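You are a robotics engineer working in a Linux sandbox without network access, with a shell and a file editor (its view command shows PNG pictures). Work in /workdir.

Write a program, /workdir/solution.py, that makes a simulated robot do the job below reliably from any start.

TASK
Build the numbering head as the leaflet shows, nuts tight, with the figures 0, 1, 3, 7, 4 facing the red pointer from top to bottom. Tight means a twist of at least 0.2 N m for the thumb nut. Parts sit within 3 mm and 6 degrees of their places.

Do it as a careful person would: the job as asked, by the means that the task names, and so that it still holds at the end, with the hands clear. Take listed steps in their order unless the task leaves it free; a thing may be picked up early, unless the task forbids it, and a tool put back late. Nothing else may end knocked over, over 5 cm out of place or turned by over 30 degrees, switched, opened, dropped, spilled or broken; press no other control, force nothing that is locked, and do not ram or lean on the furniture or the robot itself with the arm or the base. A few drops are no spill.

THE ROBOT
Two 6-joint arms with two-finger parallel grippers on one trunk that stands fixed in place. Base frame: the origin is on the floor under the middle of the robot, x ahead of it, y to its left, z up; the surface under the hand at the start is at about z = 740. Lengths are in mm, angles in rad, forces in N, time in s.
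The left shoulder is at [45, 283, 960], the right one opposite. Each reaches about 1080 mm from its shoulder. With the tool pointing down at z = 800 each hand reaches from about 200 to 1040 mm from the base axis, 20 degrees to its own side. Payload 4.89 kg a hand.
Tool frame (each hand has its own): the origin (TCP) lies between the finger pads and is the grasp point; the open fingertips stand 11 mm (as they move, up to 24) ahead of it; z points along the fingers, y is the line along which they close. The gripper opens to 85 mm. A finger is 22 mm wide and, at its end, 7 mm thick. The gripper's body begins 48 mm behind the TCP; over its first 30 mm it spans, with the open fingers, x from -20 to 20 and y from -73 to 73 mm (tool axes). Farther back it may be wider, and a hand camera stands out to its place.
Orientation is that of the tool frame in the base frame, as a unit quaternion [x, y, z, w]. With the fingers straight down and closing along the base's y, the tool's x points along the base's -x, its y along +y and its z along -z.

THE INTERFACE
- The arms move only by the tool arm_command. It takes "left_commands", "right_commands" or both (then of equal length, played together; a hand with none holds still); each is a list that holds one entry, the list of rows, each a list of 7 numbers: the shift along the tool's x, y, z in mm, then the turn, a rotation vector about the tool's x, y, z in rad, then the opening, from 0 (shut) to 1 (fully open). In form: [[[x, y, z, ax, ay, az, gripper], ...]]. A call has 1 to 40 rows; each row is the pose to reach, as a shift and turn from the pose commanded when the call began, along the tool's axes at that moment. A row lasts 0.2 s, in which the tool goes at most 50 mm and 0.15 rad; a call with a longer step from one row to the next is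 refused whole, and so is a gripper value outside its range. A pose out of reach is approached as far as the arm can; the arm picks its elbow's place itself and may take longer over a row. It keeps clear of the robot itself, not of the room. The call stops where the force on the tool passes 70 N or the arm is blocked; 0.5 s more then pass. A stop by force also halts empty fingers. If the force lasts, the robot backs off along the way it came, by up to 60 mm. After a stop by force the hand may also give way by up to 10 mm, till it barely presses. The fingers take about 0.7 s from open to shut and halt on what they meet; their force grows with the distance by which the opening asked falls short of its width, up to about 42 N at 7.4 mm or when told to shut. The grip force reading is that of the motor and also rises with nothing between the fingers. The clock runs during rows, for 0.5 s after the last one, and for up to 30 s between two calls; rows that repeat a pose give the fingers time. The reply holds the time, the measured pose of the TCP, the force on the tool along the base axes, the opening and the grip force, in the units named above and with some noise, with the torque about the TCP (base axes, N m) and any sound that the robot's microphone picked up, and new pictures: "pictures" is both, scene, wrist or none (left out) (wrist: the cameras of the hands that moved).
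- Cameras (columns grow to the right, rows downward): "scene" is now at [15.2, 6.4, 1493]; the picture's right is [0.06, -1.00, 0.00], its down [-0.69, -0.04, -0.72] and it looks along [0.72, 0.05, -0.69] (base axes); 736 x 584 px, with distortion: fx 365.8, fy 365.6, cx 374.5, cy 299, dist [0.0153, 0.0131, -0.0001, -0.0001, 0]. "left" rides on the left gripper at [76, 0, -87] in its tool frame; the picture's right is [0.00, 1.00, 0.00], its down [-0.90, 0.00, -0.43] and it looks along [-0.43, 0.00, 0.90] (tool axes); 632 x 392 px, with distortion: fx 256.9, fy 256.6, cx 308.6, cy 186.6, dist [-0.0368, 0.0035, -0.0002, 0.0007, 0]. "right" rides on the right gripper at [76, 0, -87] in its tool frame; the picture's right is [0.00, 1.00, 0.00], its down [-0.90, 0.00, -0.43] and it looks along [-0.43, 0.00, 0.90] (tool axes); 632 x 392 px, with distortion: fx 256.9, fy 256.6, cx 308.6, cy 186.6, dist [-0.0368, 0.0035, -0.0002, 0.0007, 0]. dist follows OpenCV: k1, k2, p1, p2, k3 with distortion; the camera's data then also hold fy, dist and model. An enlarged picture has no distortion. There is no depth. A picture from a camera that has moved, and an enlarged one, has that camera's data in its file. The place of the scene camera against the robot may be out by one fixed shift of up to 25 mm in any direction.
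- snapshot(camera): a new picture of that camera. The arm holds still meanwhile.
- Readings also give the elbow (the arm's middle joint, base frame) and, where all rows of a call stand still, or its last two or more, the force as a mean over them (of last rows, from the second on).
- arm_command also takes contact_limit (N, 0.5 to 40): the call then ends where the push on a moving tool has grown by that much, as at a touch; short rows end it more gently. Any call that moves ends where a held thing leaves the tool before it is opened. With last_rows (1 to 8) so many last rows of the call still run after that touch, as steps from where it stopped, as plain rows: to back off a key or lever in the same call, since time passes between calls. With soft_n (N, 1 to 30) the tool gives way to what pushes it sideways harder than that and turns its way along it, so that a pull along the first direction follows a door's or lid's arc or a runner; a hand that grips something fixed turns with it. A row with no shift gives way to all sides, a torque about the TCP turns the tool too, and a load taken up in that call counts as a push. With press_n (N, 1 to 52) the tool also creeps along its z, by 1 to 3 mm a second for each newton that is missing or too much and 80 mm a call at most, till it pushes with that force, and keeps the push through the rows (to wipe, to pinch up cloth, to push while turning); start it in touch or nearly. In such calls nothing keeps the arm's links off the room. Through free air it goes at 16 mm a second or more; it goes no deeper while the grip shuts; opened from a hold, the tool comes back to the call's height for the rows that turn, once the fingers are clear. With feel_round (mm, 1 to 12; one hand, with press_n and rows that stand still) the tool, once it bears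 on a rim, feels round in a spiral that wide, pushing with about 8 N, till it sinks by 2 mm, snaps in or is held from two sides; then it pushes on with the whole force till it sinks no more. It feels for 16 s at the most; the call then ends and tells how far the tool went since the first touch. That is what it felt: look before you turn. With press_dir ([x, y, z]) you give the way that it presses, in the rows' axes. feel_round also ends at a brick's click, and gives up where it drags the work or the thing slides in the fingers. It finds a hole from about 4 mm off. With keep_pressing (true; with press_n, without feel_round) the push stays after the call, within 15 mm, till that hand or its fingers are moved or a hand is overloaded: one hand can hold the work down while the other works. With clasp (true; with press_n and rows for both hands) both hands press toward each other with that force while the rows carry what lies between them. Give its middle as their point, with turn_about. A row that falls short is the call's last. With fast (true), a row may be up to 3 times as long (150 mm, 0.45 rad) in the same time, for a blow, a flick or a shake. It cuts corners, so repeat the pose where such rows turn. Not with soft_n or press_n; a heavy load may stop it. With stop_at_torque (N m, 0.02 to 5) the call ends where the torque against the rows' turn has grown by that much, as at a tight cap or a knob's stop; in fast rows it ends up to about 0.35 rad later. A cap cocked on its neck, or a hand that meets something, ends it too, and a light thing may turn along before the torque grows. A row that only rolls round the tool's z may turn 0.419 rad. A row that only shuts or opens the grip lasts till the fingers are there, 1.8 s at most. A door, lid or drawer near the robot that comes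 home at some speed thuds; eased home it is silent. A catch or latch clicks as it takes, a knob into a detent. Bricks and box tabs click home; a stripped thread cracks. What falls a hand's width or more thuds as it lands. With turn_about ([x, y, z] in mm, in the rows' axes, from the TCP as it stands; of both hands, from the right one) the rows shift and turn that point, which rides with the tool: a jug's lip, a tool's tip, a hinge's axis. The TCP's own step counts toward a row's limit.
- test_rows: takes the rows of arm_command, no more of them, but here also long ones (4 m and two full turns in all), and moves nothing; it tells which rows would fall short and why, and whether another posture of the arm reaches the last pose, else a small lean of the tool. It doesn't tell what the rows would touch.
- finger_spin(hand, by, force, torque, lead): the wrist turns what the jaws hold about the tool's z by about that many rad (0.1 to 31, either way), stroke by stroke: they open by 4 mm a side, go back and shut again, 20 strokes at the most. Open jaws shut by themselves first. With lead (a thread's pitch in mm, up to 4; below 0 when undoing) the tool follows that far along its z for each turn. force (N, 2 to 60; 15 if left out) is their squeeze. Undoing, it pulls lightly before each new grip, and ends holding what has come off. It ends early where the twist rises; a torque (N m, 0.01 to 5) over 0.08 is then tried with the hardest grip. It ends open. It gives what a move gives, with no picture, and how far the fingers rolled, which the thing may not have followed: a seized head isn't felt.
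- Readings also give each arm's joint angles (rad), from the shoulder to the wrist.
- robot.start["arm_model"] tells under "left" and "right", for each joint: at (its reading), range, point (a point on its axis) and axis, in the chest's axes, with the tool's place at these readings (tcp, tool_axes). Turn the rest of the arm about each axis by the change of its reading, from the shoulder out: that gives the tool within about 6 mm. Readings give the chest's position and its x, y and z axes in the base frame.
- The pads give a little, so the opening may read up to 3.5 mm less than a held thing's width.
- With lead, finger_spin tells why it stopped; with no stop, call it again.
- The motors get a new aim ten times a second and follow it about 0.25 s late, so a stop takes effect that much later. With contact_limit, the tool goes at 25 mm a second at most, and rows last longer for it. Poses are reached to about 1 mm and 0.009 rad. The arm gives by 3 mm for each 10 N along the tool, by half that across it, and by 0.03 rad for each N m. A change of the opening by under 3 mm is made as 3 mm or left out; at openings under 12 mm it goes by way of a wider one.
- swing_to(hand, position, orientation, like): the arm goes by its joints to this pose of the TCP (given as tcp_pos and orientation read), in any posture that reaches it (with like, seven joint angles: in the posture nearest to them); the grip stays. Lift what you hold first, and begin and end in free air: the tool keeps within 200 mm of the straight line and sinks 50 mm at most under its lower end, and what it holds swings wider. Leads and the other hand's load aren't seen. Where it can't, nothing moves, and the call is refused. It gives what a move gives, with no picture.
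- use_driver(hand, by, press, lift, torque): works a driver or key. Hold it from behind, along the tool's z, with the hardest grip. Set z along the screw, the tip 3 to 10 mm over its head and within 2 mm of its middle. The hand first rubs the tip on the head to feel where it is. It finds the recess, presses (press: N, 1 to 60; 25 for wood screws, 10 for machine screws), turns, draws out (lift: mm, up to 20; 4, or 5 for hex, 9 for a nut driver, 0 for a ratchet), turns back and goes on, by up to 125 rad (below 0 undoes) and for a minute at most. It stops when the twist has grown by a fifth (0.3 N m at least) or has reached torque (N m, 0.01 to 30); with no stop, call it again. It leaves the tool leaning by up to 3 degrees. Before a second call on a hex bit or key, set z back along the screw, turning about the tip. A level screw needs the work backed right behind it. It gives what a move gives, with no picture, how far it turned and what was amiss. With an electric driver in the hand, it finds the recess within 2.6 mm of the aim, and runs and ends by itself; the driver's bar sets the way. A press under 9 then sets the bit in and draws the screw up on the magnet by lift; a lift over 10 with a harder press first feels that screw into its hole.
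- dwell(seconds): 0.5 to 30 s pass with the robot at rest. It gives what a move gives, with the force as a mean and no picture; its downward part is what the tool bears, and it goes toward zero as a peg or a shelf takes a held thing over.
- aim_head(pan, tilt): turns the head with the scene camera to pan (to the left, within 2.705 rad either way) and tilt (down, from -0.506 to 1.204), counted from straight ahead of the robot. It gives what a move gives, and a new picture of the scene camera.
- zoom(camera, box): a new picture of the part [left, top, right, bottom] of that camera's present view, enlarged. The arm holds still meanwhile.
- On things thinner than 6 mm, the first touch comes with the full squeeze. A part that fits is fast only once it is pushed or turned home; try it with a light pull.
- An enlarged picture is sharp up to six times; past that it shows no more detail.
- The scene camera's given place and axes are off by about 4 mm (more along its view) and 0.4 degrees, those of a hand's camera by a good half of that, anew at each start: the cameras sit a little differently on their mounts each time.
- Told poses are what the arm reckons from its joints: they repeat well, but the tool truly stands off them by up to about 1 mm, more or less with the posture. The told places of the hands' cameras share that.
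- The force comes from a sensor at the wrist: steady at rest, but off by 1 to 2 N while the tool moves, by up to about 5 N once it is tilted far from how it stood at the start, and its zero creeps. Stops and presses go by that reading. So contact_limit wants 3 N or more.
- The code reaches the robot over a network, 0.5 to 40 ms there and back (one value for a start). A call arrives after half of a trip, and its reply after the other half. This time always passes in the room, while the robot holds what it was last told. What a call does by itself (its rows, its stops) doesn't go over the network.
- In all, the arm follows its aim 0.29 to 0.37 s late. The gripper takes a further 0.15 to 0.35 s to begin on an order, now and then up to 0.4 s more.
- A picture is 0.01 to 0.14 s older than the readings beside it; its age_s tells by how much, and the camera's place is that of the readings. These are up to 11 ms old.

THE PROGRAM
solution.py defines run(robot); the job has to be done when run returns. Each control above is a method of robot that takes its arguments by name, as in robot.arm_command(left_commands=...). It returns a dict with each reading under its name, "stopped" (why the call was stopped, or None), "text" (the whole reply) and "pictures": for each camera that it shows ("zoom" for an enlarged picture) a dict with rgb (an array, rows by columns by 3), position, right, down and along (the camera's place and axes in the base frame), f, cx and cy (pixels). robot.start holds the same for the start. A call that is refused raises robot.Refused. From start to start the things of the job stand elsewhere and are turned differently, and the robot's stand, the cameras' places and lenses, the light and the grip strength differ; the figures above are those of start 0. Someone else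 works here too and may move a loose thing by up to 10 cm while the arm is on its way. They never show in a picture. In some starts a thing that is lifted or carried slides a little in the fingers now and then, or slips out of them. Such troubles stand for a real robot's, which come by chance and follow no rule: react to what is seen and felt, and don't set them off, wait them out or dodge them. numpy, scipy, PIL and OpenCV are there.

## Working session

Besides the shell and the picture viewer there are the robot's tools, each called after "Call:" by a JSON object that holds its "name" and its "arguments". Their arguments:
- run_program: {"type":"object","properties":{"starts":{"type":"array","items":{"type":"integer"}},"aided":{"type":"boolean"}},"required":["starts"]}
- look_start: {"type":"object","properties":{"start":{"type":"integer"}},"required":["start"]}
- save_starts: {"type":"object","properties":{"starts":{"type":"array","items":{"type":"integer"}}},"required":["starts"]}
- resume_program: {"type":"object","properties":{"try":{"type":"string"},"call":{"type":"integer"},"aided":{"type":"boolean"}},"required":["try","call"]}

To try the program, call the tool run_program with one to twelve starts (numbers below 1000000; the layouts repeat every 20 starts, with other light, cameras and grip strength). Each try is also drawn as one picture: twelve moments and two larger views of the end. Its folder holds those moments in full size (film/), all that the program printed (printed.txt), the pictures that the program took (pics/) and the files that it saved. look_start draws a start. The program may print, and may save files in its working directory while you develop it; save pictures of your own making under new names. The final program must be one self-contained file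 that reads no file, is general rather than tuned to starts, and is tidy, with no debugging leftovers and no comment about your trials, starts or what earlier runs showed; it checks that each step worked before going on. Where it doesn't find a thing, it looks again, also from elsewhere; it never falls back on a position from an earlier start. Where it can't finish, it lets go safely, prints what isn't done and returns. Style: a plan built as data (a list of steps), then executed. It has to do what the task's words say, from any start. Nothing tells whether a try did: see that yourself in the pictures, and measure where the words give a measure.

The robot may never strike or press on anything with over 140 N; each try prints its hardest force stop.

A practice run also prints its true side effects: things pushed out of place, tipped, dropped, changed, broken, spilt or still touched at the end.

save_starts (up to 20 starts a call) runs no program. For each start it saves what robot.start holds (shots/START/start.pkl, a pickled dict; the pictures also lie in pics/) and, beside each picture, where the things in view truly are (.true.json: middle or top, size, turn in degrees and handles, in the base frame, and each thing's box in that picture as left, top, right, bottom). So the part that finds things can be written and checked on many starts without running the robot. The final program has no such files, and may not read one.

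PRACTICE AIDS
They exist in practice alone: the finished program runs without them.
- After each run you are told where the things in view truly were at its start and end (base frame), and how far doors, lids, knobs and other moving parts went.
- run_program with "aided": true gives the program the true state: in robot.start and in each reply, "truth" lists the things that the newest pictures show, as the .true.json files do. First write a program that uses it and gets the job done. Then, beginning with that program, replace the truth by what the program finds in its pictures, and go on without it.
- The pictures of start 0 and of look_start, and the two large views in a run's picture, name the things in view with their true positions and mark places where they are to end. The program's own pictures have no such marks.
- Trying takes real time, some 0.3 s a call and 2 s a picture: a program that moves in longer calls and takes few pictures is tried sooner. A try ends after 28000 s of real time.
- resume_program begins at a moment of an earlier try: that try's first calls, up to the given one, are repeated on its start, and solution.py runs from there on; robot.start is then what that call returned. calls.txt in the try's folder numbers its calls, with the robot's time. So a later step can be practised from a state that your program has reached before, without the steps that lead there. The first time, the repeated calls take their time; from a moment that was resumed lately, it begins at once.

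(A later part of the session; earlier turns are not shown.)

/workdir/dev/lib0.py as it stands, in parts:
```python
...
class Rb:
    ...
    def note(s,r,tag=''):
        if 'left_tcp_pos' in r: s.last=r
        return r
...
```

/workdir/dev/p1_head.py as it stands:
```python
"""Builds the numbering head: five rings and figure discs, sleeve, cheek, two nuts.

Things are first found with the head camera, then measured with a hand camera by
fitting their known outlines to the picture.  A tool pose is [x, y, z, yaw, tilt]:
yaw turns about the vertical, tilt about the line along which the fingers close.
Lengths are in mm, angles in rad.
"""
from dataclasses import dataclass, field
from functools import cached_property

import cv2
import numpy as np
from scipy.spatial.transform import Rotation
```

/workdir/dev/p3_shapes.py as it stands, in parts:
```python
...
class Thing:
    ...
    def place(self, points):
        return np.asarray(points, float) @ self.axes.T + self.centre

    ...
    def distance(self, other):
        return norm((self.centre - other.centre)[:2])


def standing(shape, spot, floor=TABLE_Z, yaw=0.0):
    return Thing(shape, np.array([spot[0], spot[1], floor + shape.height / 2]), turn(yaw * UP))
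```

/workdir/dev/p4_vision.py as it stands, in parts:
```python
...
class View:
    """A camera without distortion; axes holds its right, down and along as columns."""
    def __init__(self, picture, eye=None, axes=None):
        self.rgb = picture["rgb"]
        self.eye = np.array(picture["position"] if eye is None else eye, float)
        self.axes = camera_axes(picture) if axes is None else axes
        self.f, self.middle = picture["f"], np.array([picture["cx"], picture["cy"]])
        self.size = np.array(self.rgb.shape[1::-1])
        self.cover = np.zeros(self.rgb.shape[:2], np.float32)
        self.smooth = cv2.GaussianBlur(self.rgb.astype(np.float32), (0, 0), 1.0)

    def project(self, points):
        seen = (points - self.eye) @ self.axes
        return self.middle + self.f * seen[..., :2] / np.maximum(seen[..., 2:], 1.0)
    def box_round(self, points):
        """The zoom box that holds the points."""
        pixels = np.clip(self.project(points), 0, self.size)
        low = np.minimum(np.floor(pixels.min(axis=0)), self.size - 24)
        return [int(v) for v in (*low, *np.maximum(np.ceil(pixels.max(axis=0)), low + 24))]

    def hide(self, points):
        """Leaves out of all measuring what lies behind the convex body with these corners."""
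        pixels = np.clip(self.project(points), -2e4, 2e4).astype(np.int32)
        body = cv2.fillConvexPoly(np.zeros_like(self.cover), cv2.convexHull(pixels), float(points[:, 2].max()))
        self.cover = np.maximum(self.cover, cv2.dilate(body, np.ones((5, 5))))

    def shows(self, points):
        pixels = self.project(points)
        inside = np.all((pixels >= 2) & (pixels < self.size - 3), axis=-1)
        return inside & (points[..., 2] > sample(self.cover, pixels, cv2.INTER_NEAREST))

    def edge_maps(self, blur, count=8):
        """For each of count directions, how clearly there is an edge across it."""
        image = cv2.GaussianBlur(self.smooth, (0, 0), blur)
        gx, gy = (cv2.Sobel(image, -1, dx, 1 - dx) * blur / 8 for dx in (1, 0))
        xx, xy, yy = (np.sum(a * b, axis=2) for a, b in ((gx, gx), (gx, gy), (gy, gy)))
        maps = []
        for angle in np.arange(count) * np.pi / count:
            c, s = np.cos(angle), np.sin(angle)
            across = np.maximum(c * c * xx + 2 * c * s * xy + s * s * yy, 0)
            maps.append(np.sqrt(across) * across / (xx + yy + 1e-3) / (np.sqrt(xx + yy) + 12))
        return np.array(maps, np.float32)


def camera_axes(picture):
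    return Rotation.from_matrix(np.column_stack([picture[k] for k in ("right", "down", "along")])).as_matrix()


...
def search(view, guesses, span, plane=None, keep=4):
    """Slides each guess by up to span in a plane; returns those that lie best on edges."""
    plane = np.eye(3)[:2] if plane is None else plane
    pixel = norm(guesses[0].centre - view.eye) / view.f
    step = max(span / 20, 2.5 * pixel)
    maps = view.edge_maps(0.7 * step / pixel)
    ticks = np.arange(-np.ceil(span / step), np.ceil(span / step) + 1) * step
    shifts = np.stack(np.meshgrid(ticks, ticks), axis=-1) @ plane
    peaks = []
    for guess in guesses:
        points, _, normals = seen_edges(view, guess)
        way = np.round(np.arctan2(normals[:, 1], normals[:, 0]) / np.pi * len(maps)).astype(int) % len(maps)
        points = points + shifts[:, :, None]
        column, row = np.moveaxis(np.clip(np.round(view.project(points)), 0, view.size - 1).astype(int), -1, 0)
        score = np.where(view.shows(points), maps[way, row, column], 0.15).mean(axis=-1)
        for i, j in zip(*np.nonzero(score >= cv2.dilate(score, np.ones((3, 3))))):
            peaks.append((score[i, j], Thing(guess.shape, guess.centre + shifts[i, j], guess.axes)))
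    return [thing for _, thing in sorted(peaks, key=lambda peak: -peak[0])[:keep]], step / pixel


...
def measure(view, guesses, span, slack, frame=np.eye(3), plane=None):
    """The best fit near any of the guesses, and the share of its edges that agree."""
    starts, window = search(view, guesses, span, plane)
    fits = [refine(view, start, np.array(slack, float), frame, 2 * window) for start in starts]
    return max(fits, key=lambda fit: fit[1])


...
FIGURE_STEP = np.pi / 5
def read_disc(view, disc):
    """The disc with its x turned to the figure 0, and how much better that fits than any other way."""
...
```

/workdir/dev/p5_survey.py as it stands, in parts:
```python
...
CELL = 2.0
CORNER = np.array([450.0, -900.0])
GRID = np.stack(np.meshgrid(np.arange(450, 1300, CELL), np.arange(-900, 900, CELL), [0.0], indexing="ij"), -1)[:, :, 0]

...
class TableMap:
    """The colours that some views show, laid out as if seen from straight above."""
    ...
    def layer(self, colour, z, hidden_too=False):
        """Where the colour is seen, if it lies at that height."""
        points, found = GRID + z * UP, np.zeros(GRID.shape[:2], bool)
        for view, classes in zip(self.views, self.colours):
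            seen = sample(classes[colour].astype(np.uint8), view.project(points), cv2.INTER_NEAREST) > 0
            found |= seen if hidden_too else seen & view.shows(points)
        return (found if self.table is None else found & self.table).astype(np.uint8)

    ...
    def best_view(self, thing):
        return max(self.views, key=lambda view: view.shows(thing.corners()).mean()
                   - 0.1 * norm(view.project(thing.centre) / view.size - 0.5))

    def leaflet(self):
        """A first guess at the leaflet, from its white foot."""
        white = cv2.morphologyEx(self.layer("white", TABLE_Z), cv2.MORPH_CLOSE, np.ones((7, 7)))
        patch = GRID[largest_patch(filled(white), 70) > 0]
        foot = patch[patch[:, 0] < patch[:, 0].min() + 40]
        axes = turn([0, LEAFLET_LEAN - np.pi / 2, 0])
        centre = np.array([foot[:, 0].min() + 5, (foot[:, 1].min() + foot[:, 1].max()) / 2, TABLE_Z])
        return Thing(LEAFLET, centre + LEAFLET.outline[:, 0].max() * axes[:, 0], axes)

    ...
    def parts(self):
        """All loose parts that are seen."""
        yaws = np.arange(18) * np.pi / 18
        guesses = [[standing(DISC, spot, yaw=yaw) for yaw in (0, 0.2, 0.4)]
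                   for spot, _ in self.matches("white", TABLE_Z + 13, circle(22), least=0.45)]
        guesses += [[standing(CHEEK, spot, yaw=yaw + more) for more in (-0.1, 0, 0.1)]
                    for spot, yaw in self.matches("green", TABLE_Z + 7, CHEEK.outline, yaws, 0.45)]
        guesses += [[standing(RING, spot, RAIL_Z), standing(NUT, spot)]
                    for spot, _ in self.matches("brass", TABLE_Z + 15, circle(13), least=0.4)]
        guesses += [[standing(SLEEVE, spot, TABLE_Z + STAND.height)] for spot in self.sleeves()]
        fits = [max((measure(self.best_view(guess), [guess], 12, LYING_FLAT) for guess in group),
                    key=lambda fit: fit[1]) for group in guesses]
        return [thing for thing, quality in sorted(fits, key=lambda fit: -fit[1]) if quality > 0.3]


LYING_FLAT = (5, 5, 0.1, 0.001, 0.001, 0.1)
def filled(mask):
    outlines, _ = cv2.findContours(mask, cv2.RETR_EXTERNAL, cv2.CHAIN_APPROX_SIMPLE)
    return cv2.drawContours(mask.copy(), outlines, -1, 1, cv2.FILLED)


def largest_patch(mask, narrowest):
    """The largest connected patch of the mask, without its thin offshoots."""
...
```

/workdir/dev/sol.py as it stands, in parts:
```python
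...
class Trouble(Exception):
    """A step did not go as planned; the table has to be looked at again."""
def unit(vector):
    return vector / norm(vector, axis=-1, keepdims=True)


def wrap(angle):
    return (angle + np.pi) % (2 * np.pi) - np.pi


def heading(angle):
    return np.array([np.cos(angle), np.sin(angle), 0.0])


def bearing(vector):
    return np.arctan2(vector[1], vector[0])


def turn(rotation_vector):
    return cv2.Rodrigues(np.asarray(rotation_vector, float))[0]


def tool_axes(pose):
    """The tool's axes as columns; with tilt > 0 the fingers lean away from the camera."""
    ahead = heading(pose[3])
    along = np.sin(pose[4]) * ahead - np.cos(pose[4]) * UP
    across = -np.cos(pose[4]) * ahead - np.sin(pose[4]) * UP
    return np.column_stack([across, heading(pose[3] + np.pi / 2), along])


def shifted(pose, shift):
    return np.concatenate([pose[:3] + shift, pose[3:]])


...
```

```bash
cd /workdir && python - <<'E'
s=open('dev/p4_vision.py').read()
s=s.replace('''(0, 0), 1.0)

    def project''','''(0, 0), 1.0)
        self.edge_maps = lru_cache(maxsize=4)(self.find_edges)

    def project''')
s=s.replace("def edge_maps(self, blur, count=8):","def find_edges(self, blur, count=8):")
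s=s.replace("maps = view.edge_maps(0.7 * step / pixel)","maps = view.edge_maps(round(0.7 * step / pixel))")
open('dev/p4_vision.py','w').write(s)
s=open('dev/p1_head.py').read()
s=s.replace("import cached_property","import cached_property, lru_cache")
open('dev/p1_head.py','w').write(s)
s=open('dev/p5_survey.py').read()
s=s.replace("CORNER = np.array([450.0, -900.0])\n","")
old=s[s.index("        white = cv2.morphologyEx(self.layer"):s.index("        foot = patch")]
s=s.replace(old,'''        patch = GRID[largest_patch(filled(self.layer("white", TABLE_Z)), 60) > 0]
''')
s=s.replace('''        fits = [max((measure(self.best_view(guess), [guess], 12, LYING_FLAT) for guess in group),
                    key=lambda fit: fit[1]) for group in guesses]
''','''        fits = [measure(self.best_view(group[0]), group, 12, LYING_FLAT) for group in guesses]
''')
open('dev/p5_survey.py','w').write(s)
E
cat > dev/p6_arm.py <<'E'
# ---------------------------------------------------------------- the arms

FULL_OPENING = 85.0
PAD_HALF_WIDTH = 11.0
EYE_IN_TOOL = np.array([75.6, 0.0, -86.6])
TOOL_LENGTH, WRIST_LENGTH, WRIST_OFFSET, LINK_RADIUS = 242.0, 100.0, 134.0, 55.0
STRETCH, ROLL = 806.0, 2.95
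ROW_SHIFT, ROW_TURN, ROWS_A_CALL = 25.0, 0.12, 25
TOUCH_FORCE = 6.0


def fingertip(opening):
    """How far the fingertips stand ahead of the TCP."""
    return np.interp(opening, [17, 25, 36, 46, 59, 72, 85], [24, 23.6, 22.8, 21.5, 18.9, 15.5, 11])


def gripper_boxes(opening):
    """Lowest and highest corners of boxes that hold the gripper's half with y > 0."""
    tip, pad = fingertip(opening), opening / 2
    return np.array([[[-PAD_HALF_WIDTH, pad, tip - 8], [PAD_HALF_WIDTH, pad + 8, tip]],
                     [[-PAD_HALF_WIDTH, pad, tip - 36], [PAD_HALF_WIDTH, pad + 15, tip - 8]],
                     [[-20, pad, -78], [20, pad + 31, tip - 36]],
                     [[-20, 8, -55], [20, pad + 8, tip - 40]],
                     [[-20, 0, -78], [20, 45, -48]],
                     [[-40, 0, -TOOL_LENGTH], [40, 45, -78]],
                     [[38, 0, -125], [98, 25, -78]],
                     [[-63, 0, -135], [-38, 30, -75]]])


def box_corners(boxes):
    return np.stack([boxes[:, choice, range(3)] for choice in np.ndindex(2, 2, 2)], axis=1)


def line(start, end):
    """Poses a row apart, up to end."""
    way = end - start
    rows = int(max(norm(way[:3]) / ROW_SHIFT, norm(way[3:]) / ROW_TURN)) + 1
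    return list(np.linspace(start, end, rows + 1)[1:])


def path_through(poses):
    return [pose for start, end in zip(poses, poses[1:]) if norm(end - start) > 1e-6 for pose in line(start, end)]


def in_tool(thing, pose):
    axes = tool_axes(pose)
    return Thing(thing.shape, (thing.centre - pose[:3]) @ axes, axes.T @ thing.axes)


class Controls:
    """The robot's controls, with the latest readings."""

    def __init__(self, robot):
        self.robot, self.readings = robot, robot.start

    def call(self, control, **arguments):
        try:
            reply = getattr(self.robot, control)(**arguments)
        except self.robot.Refused as refusal:
            raise Trouble(f"{control} was refused: {refusal}") from refusal
        if "left_tcp_pos" in reply:
            self.readings = reply
        return reply

    def zoom(self, camera, whole, points):
        return self.call("zoom", camera=camera, box=whole.box_round(points))["pictures"]["zoom"]


class Arm:
    def __init__(self, controls, side):
        start = controls.robot.start
        self.controls, self.side, self.sign = controls, side, 1 if side == "left" else -1
        self.shoulder = np.add(start["chest position"], start["arm_model"][side]["point"][0])
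        self.lens = start["pictures"][side]
        self.eye, self.camera_axes = EYE_IN_TOOL, self.axes.T @ camera_axes(self.lens)
        self.home = np.array([560.0, self.shoulder[1], 1160.0, 0.0, 0.0])
        self.asked_opening = FULL_OPENING
        self.held = None

    def reading(self, name):
        return self.controls.readings[f"{self.side}_{name}"]

    @property
    def position(self):
        return np.array(self.reading("tcp_pos"))

    @property
    def axes(self):
        return Rotation.from_quat(self.reading("orientation")).as_matrix()

    @property
    def opening(self):
        return float(self.reading("opening"))

    @property
    def pose(self):
        axes = self.axes
        yaw = bearing(axes[:, 1]) - np.pi / 2
        return self.unwound(np.array([*self.position, yaw, np.arctan2(axes[:, 2] @ heading(yaw), -axes[2, 2])]))

    def from_tool(self, thing):
        return Thing(thing.shape, self.position + self.axes @ thing.centre, self.axes @ thing.axes)

    def to_tool(self, thing):
        return Thing(thing.shape, (thing.centre - self.position) @ self.axes, self.axes.T @ thing.axes)

    # What the arm can reach, and how near it comes to things.

    def posture(self, pose):
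        """The bearing of the arm's plane, the wrist's outer and inner joint, and the tool's roll."""
        axes = tool_axes(pose)
        outer = pose[:3] - TOOL_LENGTH * axes[:, 2]
        away = outer - self.shoulder
        swing = bearing(away) + self.sign * np.arcsin(min(1, WRIST_OFFSET / norm(away[:2])))
        link = unit(np.cross(axes[:, 2], heading(swing + np.pi / 2)))
        return swing, outer, outer - WRIST_LENGTH * link, np.arctan2(link @ axes[:, 1], -link @ axes[:, 0])

    def unwound(self, pose):
        swing = self.posture(pose)[0]
        return np.array([*pose[:3], swing + wrap(pose[3] - swing), pose[4]])

    def shortfall(self, pose):
        swing, _, inner, _ = self.posture(pose)
        return np.hypot((inner - self.shoulder) @ heading(swing), inner[2] - self.shoulder[2]) - STRETCH

    def reaches(self, pose):
        swing, _, _, roll = self.posture(pose)
        return self.shortfall(pose) <= 0 and max(abs(roll), abs(wrap(pose[3] - swing))) <= ROLL

    def drawn_in(self, pose, by=0.0):
        """The pose moved towards the shoulder by that much, and on till it is within reach."""
        inward = heading(bearing(self.shoulder - pose[:3]))
        for _ in range(5):
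            pose = shifted(pose, inward * by)
            by = max(0.0, self.shortfall(pose))
        return pose

    def boxes(self, opening, held=None):
        boxes = gripper_boxes(opening)
        if held is None:
            return boxes
        corners = held.corners()
        return np.concatenate([boxes, [[corners.min(axis=0), corners.max(axis=0)]]])

    def underside(self, pose, opening, held=None):
        """The height of the lowest point of the gripper and of what it holds."""
        return pose[2] + np.min(box_corners(self.boxes(opening, held)) @ tool_axes(pose)[2])

    def gaps(self, pose, obstacles, opening, held=None):
        """The distance from the hand and forearm to each obstacle, and from all but the fingers to the table."""
        axes, boxes = tool_axes(pose), self.boxes(opening, held)
        swing, outer, inner, _ = self.posture(pose)
        forearm = inner + self.sign * WRIST_OFFSET * heading(swing + np.pi / 2)
        links = np.vstack([outer, inner, np.linspace(forearm, (3 * forearm + self.shoulder) / 4, 4)])
        gaps = [pose[2] + np.min(box_corners(boxes[2:8]) @ axes[2]) - TABLE_Z]
        for points in obstacles:
            gap = 100.0
            local = (points - pose[:3]) @ axes
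            local = local[np.sum((local + 70 * UP) ** 2, axis=1) < 165 ** 2]
            if len(local):
                local[:, 1] = abs(local[:, 1])
                outside = np.maximum(np.maximum(boxes[:, None, 0] - local, local - boxes[:, None, 1]), 0)
                gap = np.sqrt(np.sum(outside ** 2, axis=-1).min())
            high = points[points[:, 2] > links[:, 2].min() - LINK_RADIUS - 30]
            if len(high):
                gap = min(gap, norm(high[:, None] - links, axis=-1).min() - LINK_RADIUS)
            gaps.append(gap)
        return np.array(gaps)

    # Moving and looking.

    def play(self, rows, **options):
        """Runs the rows; tells whether they were ended early, as the options asked."""
        rows = [[float(value) for value in (*row, self.asked_opening / FULL_OPENING)] for row in rows]
        stopped = self.controls.call("arm_command", **{f"{self.side}_commands": [rows]}, **options)["stopped"]
        if self.held is not None and ("left the tool" in (stopped or "") or self.opening < self.held.shape.width - 6):
            name, self.held = self.held.shape.name, None
            raise Trouble(f"the {name} slipped out of the fingers")
        if stopped and not options:
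            raise Trouble(f"the {self.side} arm was stopped: {stopped}")
        return bool(stopped)

    def follow(self, poses, **options):
        poses = [*poses, poses[-1]]
        for first in range(0, len(poses), ROWS_A_CALL):
            position, axes = self.position, self.axes
            rows = [[*((pose[:3] - position) @ axes), *Rotation.from_matrix(axes.T @ tool_axes(pose)).as_rotvec()]
                    for pose in poses[first:first + ROWS_A_CALL]]
            if self.play(rows, **options):
                return True
        if norm(self.position - poses[-1][:3]) > 6:
            raise Trouble(f"the {self.side} arm didn't get there")
        return False

    def go(self, pose):
        self.follow(line(self.pose, pose))

    def touch(self, pose, force=TOUCH_FORCE):
        """Goes slowly towards the pose; tells whether it met something on the way."""
        return self.follow(line(self.pose, pose), contact_limit=force)

    def rise(self, height):
        self.go(self.drawn_in(shifted(self.pose, height * UP)))

    def set_opening(self, opening):
        if opening != self.asked_opening:
            self.asked_opening = opening
            self.play(np.zeros((2, 6)))

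    def view(self, points, past_gripper=True):
        """An enlarged picture of the points from this hand's camera."""
        eye, axes = self.position + self.axes @ self.eye, self.axes @ self.camera_axes
        view = View(self.controls.zoom(self.side, View(self.lens, eye, axes), points), eye, axes)
        if past_gripper:
            for corners in box_corners(gripper_boxes(self.opening)[:3]):
                for mirror in (1, -1):
                    view.hide(self.position + (corners * [1, mirror, 1]) @ self.axes.T)
            if self.held is not None:
                view.hide(self.from_tool(self.held).corners())
        return view


E
cat > dev/p7_bench.py <<'E'
# ---------------------------------------------------------------- the workbench and what is on it

GOOD_FIT = 0.45
WIDE_GAP = 12.0
ON_THE_TABLE = (5, 5, 2, 0.02, 0.02, 0.1)
BASE_ON_THE_TABLE = (5, 5, 1.5, 0.004, 0.004, 0.05)


@dataclass(frozen=True)
class Seat:
    """Where a part belongs: on which posts, how high over the plate, and with which figure in front."""
    shape: Shape
    posts: tuple
    level: float
    figure: int = 0

    def on(self, base):
        spot = base.place([np.mean([POSTS[post][0] for post in self.posts]), 0, BASE.height / 2 + POST_HEIGHT])
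        return standing(self.shape, spot, PLATE_Z + self.level, base.yaw - self.figure * FIGURE_STEP)


def surroundings(thing, margin):
    """Points around a thing, for choosing a picture's box."""
    return np.vstack([thing.corners() + margin * heading(angle) for angle in np.arange(4) * np.pi / 2])


class Bench:
    """Keeps track of where things are, and moves the hands among them."""

    def __init__(self, robot):
        self.controls = Controls(robot)
        self.arms = [Arm(self.controls, side) for side in ("left", "right")]
        self.head, self.head_shift = None, np.zeros(3)
        self.table = self.leaflet = self.base = self.board = self.stand = None
        self.loose, self.filled = [], []

    def posts(self):
        return [Seat(POST, (post,), 0).on(self.base) for post in POSTS]

    def assembly(self):
        return self.posts() + [seat.on(self.base) for seat in self.filled]

    def fixtures(self):
        things = [self.leaflet]
        if self.board:
            things += [self.board, standing(RAIL, self.board.centre, TABLE_Z + BOARD.height, self.board.yaw)]
        if self.stand:
            things += [self.stand, standing(PEG, self.stand.centre, TABLE_Z + STAND.height)]
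        return things

    def obstacles(self, leave_out=None):
        """Points on all things, in groups; leave_out is a thing that the fingers are meant to meet."""
        def skin(things):
            return [thing.place(thing.shape.skin) for thing in things
                    if leave_out is None or thing.shape is not leave_out.shape
                    or norm(thing.centre - leave_out.centre) > 4]
        if self.base is None:
            return []
        return skin(self.fixtures() + self.loose + [self.base]) + [np.vstack(skin(self.assembly()))]

    def floor_under(self, point):
        for support, margin in ((self.base, 0), (self.board, 10)):
            if support and np.all(abs(support.local(point))[:2] < support.shape.outline.max(axis=0) + margin):
                return TABLE_Z + support.shape.height
        return TABLE_Z

    # Moving the hands.

    def route(self, arm, goal):
        """The shortest of a few ways over the posts that keeps clear of everything."""
        start, obstacles = arm.pose, self.obstacles()

        def gap(pose):
            return arm.gaps(pose, obstacles, arm.opening, arm.held).min()

        def over(pose, extra):
            return shifted(pose, UP * max(0.0, TIP_Z + 15 + extra - arm.underside(pose, arm.opening, arm.held)))

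        ways = [[start, goal]] if norm((goal - start)[:2]) < 40 else []
        for extra, inward in ((0, 0), (0, 80), (60, 80), (60, 200), (150, 200)):
            up, down = over(start, extra), over(goal, extra)
            ways.append([start, up, arm.drawn_in(up, inward), arm.drawn_in(down, inward), down, goal])
        needed, tried = min(WIDE_GAP, gap(start), gap(goal)) - 1, []
        for way in ways:
            path = path_through([start] + [arm.drawn_in(pose) for pose in path_through(way)]) or [goal]
            tried.append((min(map(gap, path)), path))
            if tried[-1][0] >= needed:
                return path
        least, path = max(tried, key=lambda entry: entry[0])
        if least < min(needed, 2):
            raise Trouble(f"no free way for the {arm.side} hand")
        return path

    def park(self, arm):
        if norm(arm.position - arm.home[:3]) > 10:
            arm.follow(self.route(arm, arm.home))

    def fly(self, arm, goal):
        for other in self.arms:
            if other is not arm:
                self.park(other)
        arm.follow(self.route(arm, arm.drawn_in(arm.unwound(goal))))

    # Looking with the head.

    def head_view(self, points):
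        if self.head is None:
            self.head = self.controls.call("aim_head", pan=0.0, tilt=0.7)["pictures"]["scene"]
        picture = self.controls.zoom("scene", View(self.head, self.head["position"] + self.head_shift), points)
        return View(picture, picture["position"] + self.head_shift)

    def head_views(self):
        for arm in self.arms:
            self.park(arm)
        return [self.head_view(np.array([[x, y, z] for x, z in ((540, TABLE_Z), (1180, TABLE_Z), (1000, 900))
                                         for y in (middle - 270, middle + 270)])) for middle in (-500, 0, 500)]

    def survey(self):
        """Finds the table and all that is on it with the head camera."""
        table_map = TableMap(self.head_views())
        self.table, guess = table_map.table, table_map.leaflet()
        self.leaflet, quality = measure(self.head_view(surroundings(guess, 100)), [guess], 100,
                                        (10, 10, 2, 0.002, 0.02, 0.05))
        if quality < GOOD_FIT:
            raise Trouble("the leaflet isn't seen clearly")
        table_map.hide(surroundings(self.leaflet, 3))
        self.find_base(table_map.base())
        self.find_parts(table_map)

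    def find_base(self, spot):
        rough = [standing(BASE, spot), standing(POST, spot, PLATE_Z)]
        view = self.head_view(np.vstack([surroundings(thing, 45) for thing in rough]))
        for seat in self.filled:
            view.hide(seat.on(self.base).corners() + (spot - self.base.centre) * [1, 1, 0])
        guesses = [standing(BASE, spot, yaw=yaw) for yaw in np.arange(48) * np.pi / 24]
        base, quality = measure(view, guesses, 25, (10, 10, 15, 0.005, 0.005, 0.1))
        if quality < GOOD_FIT:
            raise Trouble("the base isn't seen clearly")
        self.base = base

    def find_parts(self, table_map):
        for thing in self.assembly():
            table_map.hide(thing.corners())
        seen = table_map.parts(self.base)
        unseen = [old for old in self.loose
                  if not table_map.shows(old) and all(old.distance(new) > 20 for new in seen)]
        self.loose = seen + unseen
        self.find_holders()

    def find_holders(self):
        """The rings' board lies under a row of them, the peg stand under the sleeve."""
        rings = [thing for thing in self.loose if thing.shape is RING]
        rows = [[ring for ring in rings if abs(np.cross(unit(b.centre - a.centre), ring.centre - a.centre)[2]) < 6]
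                for a, b in combinations(rings, 2)]
        row = sorted(max(rows, key=len, default=[]), key=lambda ring: ring.centre[0])
        if len(row) >= (5 if self.board else 3):
            middle = (row[0].centre + row[-1].centre) / 2
            self.board = standing(BOARD, middle, yaw=bearing(row[-1].centre - row[0].centre))
        for ring in rings if self.board else []:
            ring.axes = self.board.axes
        for thing in self.loose:
            if thing.shape is SLEEVE and self.stand is None:
                self.stand = standing(STAND, thing.centre)

    # Looking with the hands.

    def sweep(self):
        """Looks for the parts from both hands, from many places over the table."""
        views = []
        for arm in self.arms:
            for x, y in ((680, 450), (680, 250), (680, 60), (830, 60), (830, 250), (830, 450)):
                self.fly(arm, np.array([x, arm.sign * y, 980, 0, 0]))
                views.append(arm.view(GRID[self.table] + TABLE_Z * UP))
        table_map = TableMap(views, self.table)
        table_map.hide(surroundings(self.leaflet, 8))
        self.find_parts(table_map)

    def base_view(self, arm, margin=8):
        view = arm.view(np.vstack([surroundings(thing, margin) for thing in [self.base] + self.posts()]))
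        for seat in self.filled:
            view.hide(seat.on(self.base).corners())
        return view

    def look_at_base(self, arm):
        base, quality = measure(self.base_view(arm), [self.base], 8, BASE_ON_THE_TABLE)
        note("base", base, quality)
        if quality < GOOD_FIT:
            raise Trouble("the base isn't where it was")
        self.base = base

    def line_up_cameras(self):
        """Finds how far each camera sits off its told place, from views of the base."""
        from_head = self.base
        for arm in sorted(self.arms, key=lambda arm: norm(arm.shoulder - from_head.centre)):
            rows, tips = [], []
            for offset in (0.0, -1.4, 1.4):
                pose = arm.drawn_in(np.array([*self.base.centre[:2], TIP_Z + 50, 0, 0]))
                pose[3] = arm.posture(pose)[0] + offset
                self.fly(arm, pose)
                span, turns = (40, range(4)) if self.base is from_head else (10, range(1))
                guesses = [standing(BASE, self.base.centre, yaw=self.base.yaw + k * np.pi / 2) for k in turns]
                base, quality = measure(self.base_view(arm, span), guesses, span, (5, 5, 4, 0.006, 0.006, 0.05))
                note("calibration", base, quality)
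                if quality > GOOD_FIT:
                    self.base = base
                    rows.append(np.hstack([np.eye(3)[:, :2], arm.axes]))
                    tips.append(base.place([-13, 0, BASE.height / 2 + POST_HEIGHT]) - TIP_Z * UP)
            if len(rows) < 2:
                raise Trouble(f"the {arm.side} hand's camera doesn't see the base")
            error = np.linalg.lstsq(np.vstack(rows), np.concatenate(tips), rcond=None)[0][2:]
            note("eye error", error)
            arm.eye = arm.eye - error
            self.base.centre = self.base.centre - rows[-1][:, 2:] @ error
        self.head_shift = self.head_shift + self.base.centre - from_head.centre
        note("head shift", self.head_shift)

    def look_at(self, arm, thing, span):
        """Measures a loose part near where it was last seen."""
        view = arm.view(surroundings(thing, span + 3))
        floor = self.floor_under(thing.centre)
        if thing.shape in (RING, NUT):
            kinds = [(RING, floor), (NUT, floor)] + [(RING, RAIL_Z)] * (floor == TABLE_Z + BOARD.height)
        else:
            kinds = [(thing.shape, floor)] + [(SLEEVE, floor + STAND.height)] * (thing.shape is SLEEVE)
        turns = {DISC: (0, -0.21, 0.21), CHEEK: (0, -0.1, 0.1)}.get(thing.shape, (0,))
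        found, quality = measure(view, [standing(shape, thing.centre, level, thing.yaw + more)
                                        for shape, level in kinds for more in turns], span, ON_THE_TABLE)
        if found.shape is DISC:
            found, margin = read_disc(view, found)
            quality = quality if margin > 0.1 else 0.0
        note("part", found, quality)
        self.loose.remove(thing)
        if quality < GOOD_FIT:
            raise Trouble(f"the {thing.shape.name} isn't where it was")
        if found.shape is RING and found.centre[2] > RAIL_Z and floor < PLATE_Z:
            self.board.centre = self.board.place([0, self.board.local(found.centre)[1], 0])
        found = standing(found.shape, found.centre, found.centre[2] - found.shape.height / 2,
                         found.yaw if found.shape.faces else thing.yaw)
        self.loose.append(found)
        return found

    def look_in_hand(self, arm):
        """Measures how the part sits between the fingers."""
        expected = arm.from_tool(arm.held)
        view = arm.view(surroundings(expected, 10), past_gripper=False)
        guesses = [Thing(expected.shape, expected.centre, turn(lean * arm.axes[:, 1]) @ expected.axes)
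                   for lean in (0, -0.12, 0.12)]
        found, quality = measure(view, guesses, 6, (3, 0.5, 2, 0.005, 0.1, 0.01), arm.axes, arm.axes.T[::2])
        note("held", arm.to_tool(found), quality, arm.held)
        if quality < GOOD_FIT:
            raise Trouble(f"the {expected.shape.name} isn't seen in the fingers")
        arm.held = arm.to_tool(found)

    def look_at_seat(self, arm, seat, span=3):
        """The part that is at its seat, or up to span over or under it; None if there is none."""
        expected = seat.on(self.base)
        view = arm.view(surroundings(expected, 10))
        turns = np.arange(-1, 2) * 0.21 if seat.shape is DISC else [0]
        guesses = [Thing(seat.shape, expected.centre + rise * UP, turn(more * UP) @ expected.axes)
                   for more in turns for rise in np.arange(0, span, 2.0)]
        found, quality = measure(view, guesses, 0.1, (0.4, 0.4, 3, 0.02, 0.02, 0.1))
        if seat.shape is DISC:
            found, margin = read_disc(view, found)
            quality = quality if margin > 0.1 else 0.0
        note("seat", found, quality, expected)
        return found if quality > GOOD_FIT else None


E
sed -i 's/^from functools import.*/&\nfrom itertools import combinations/' dev/p1_head.py
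```

```text
(no output)
```

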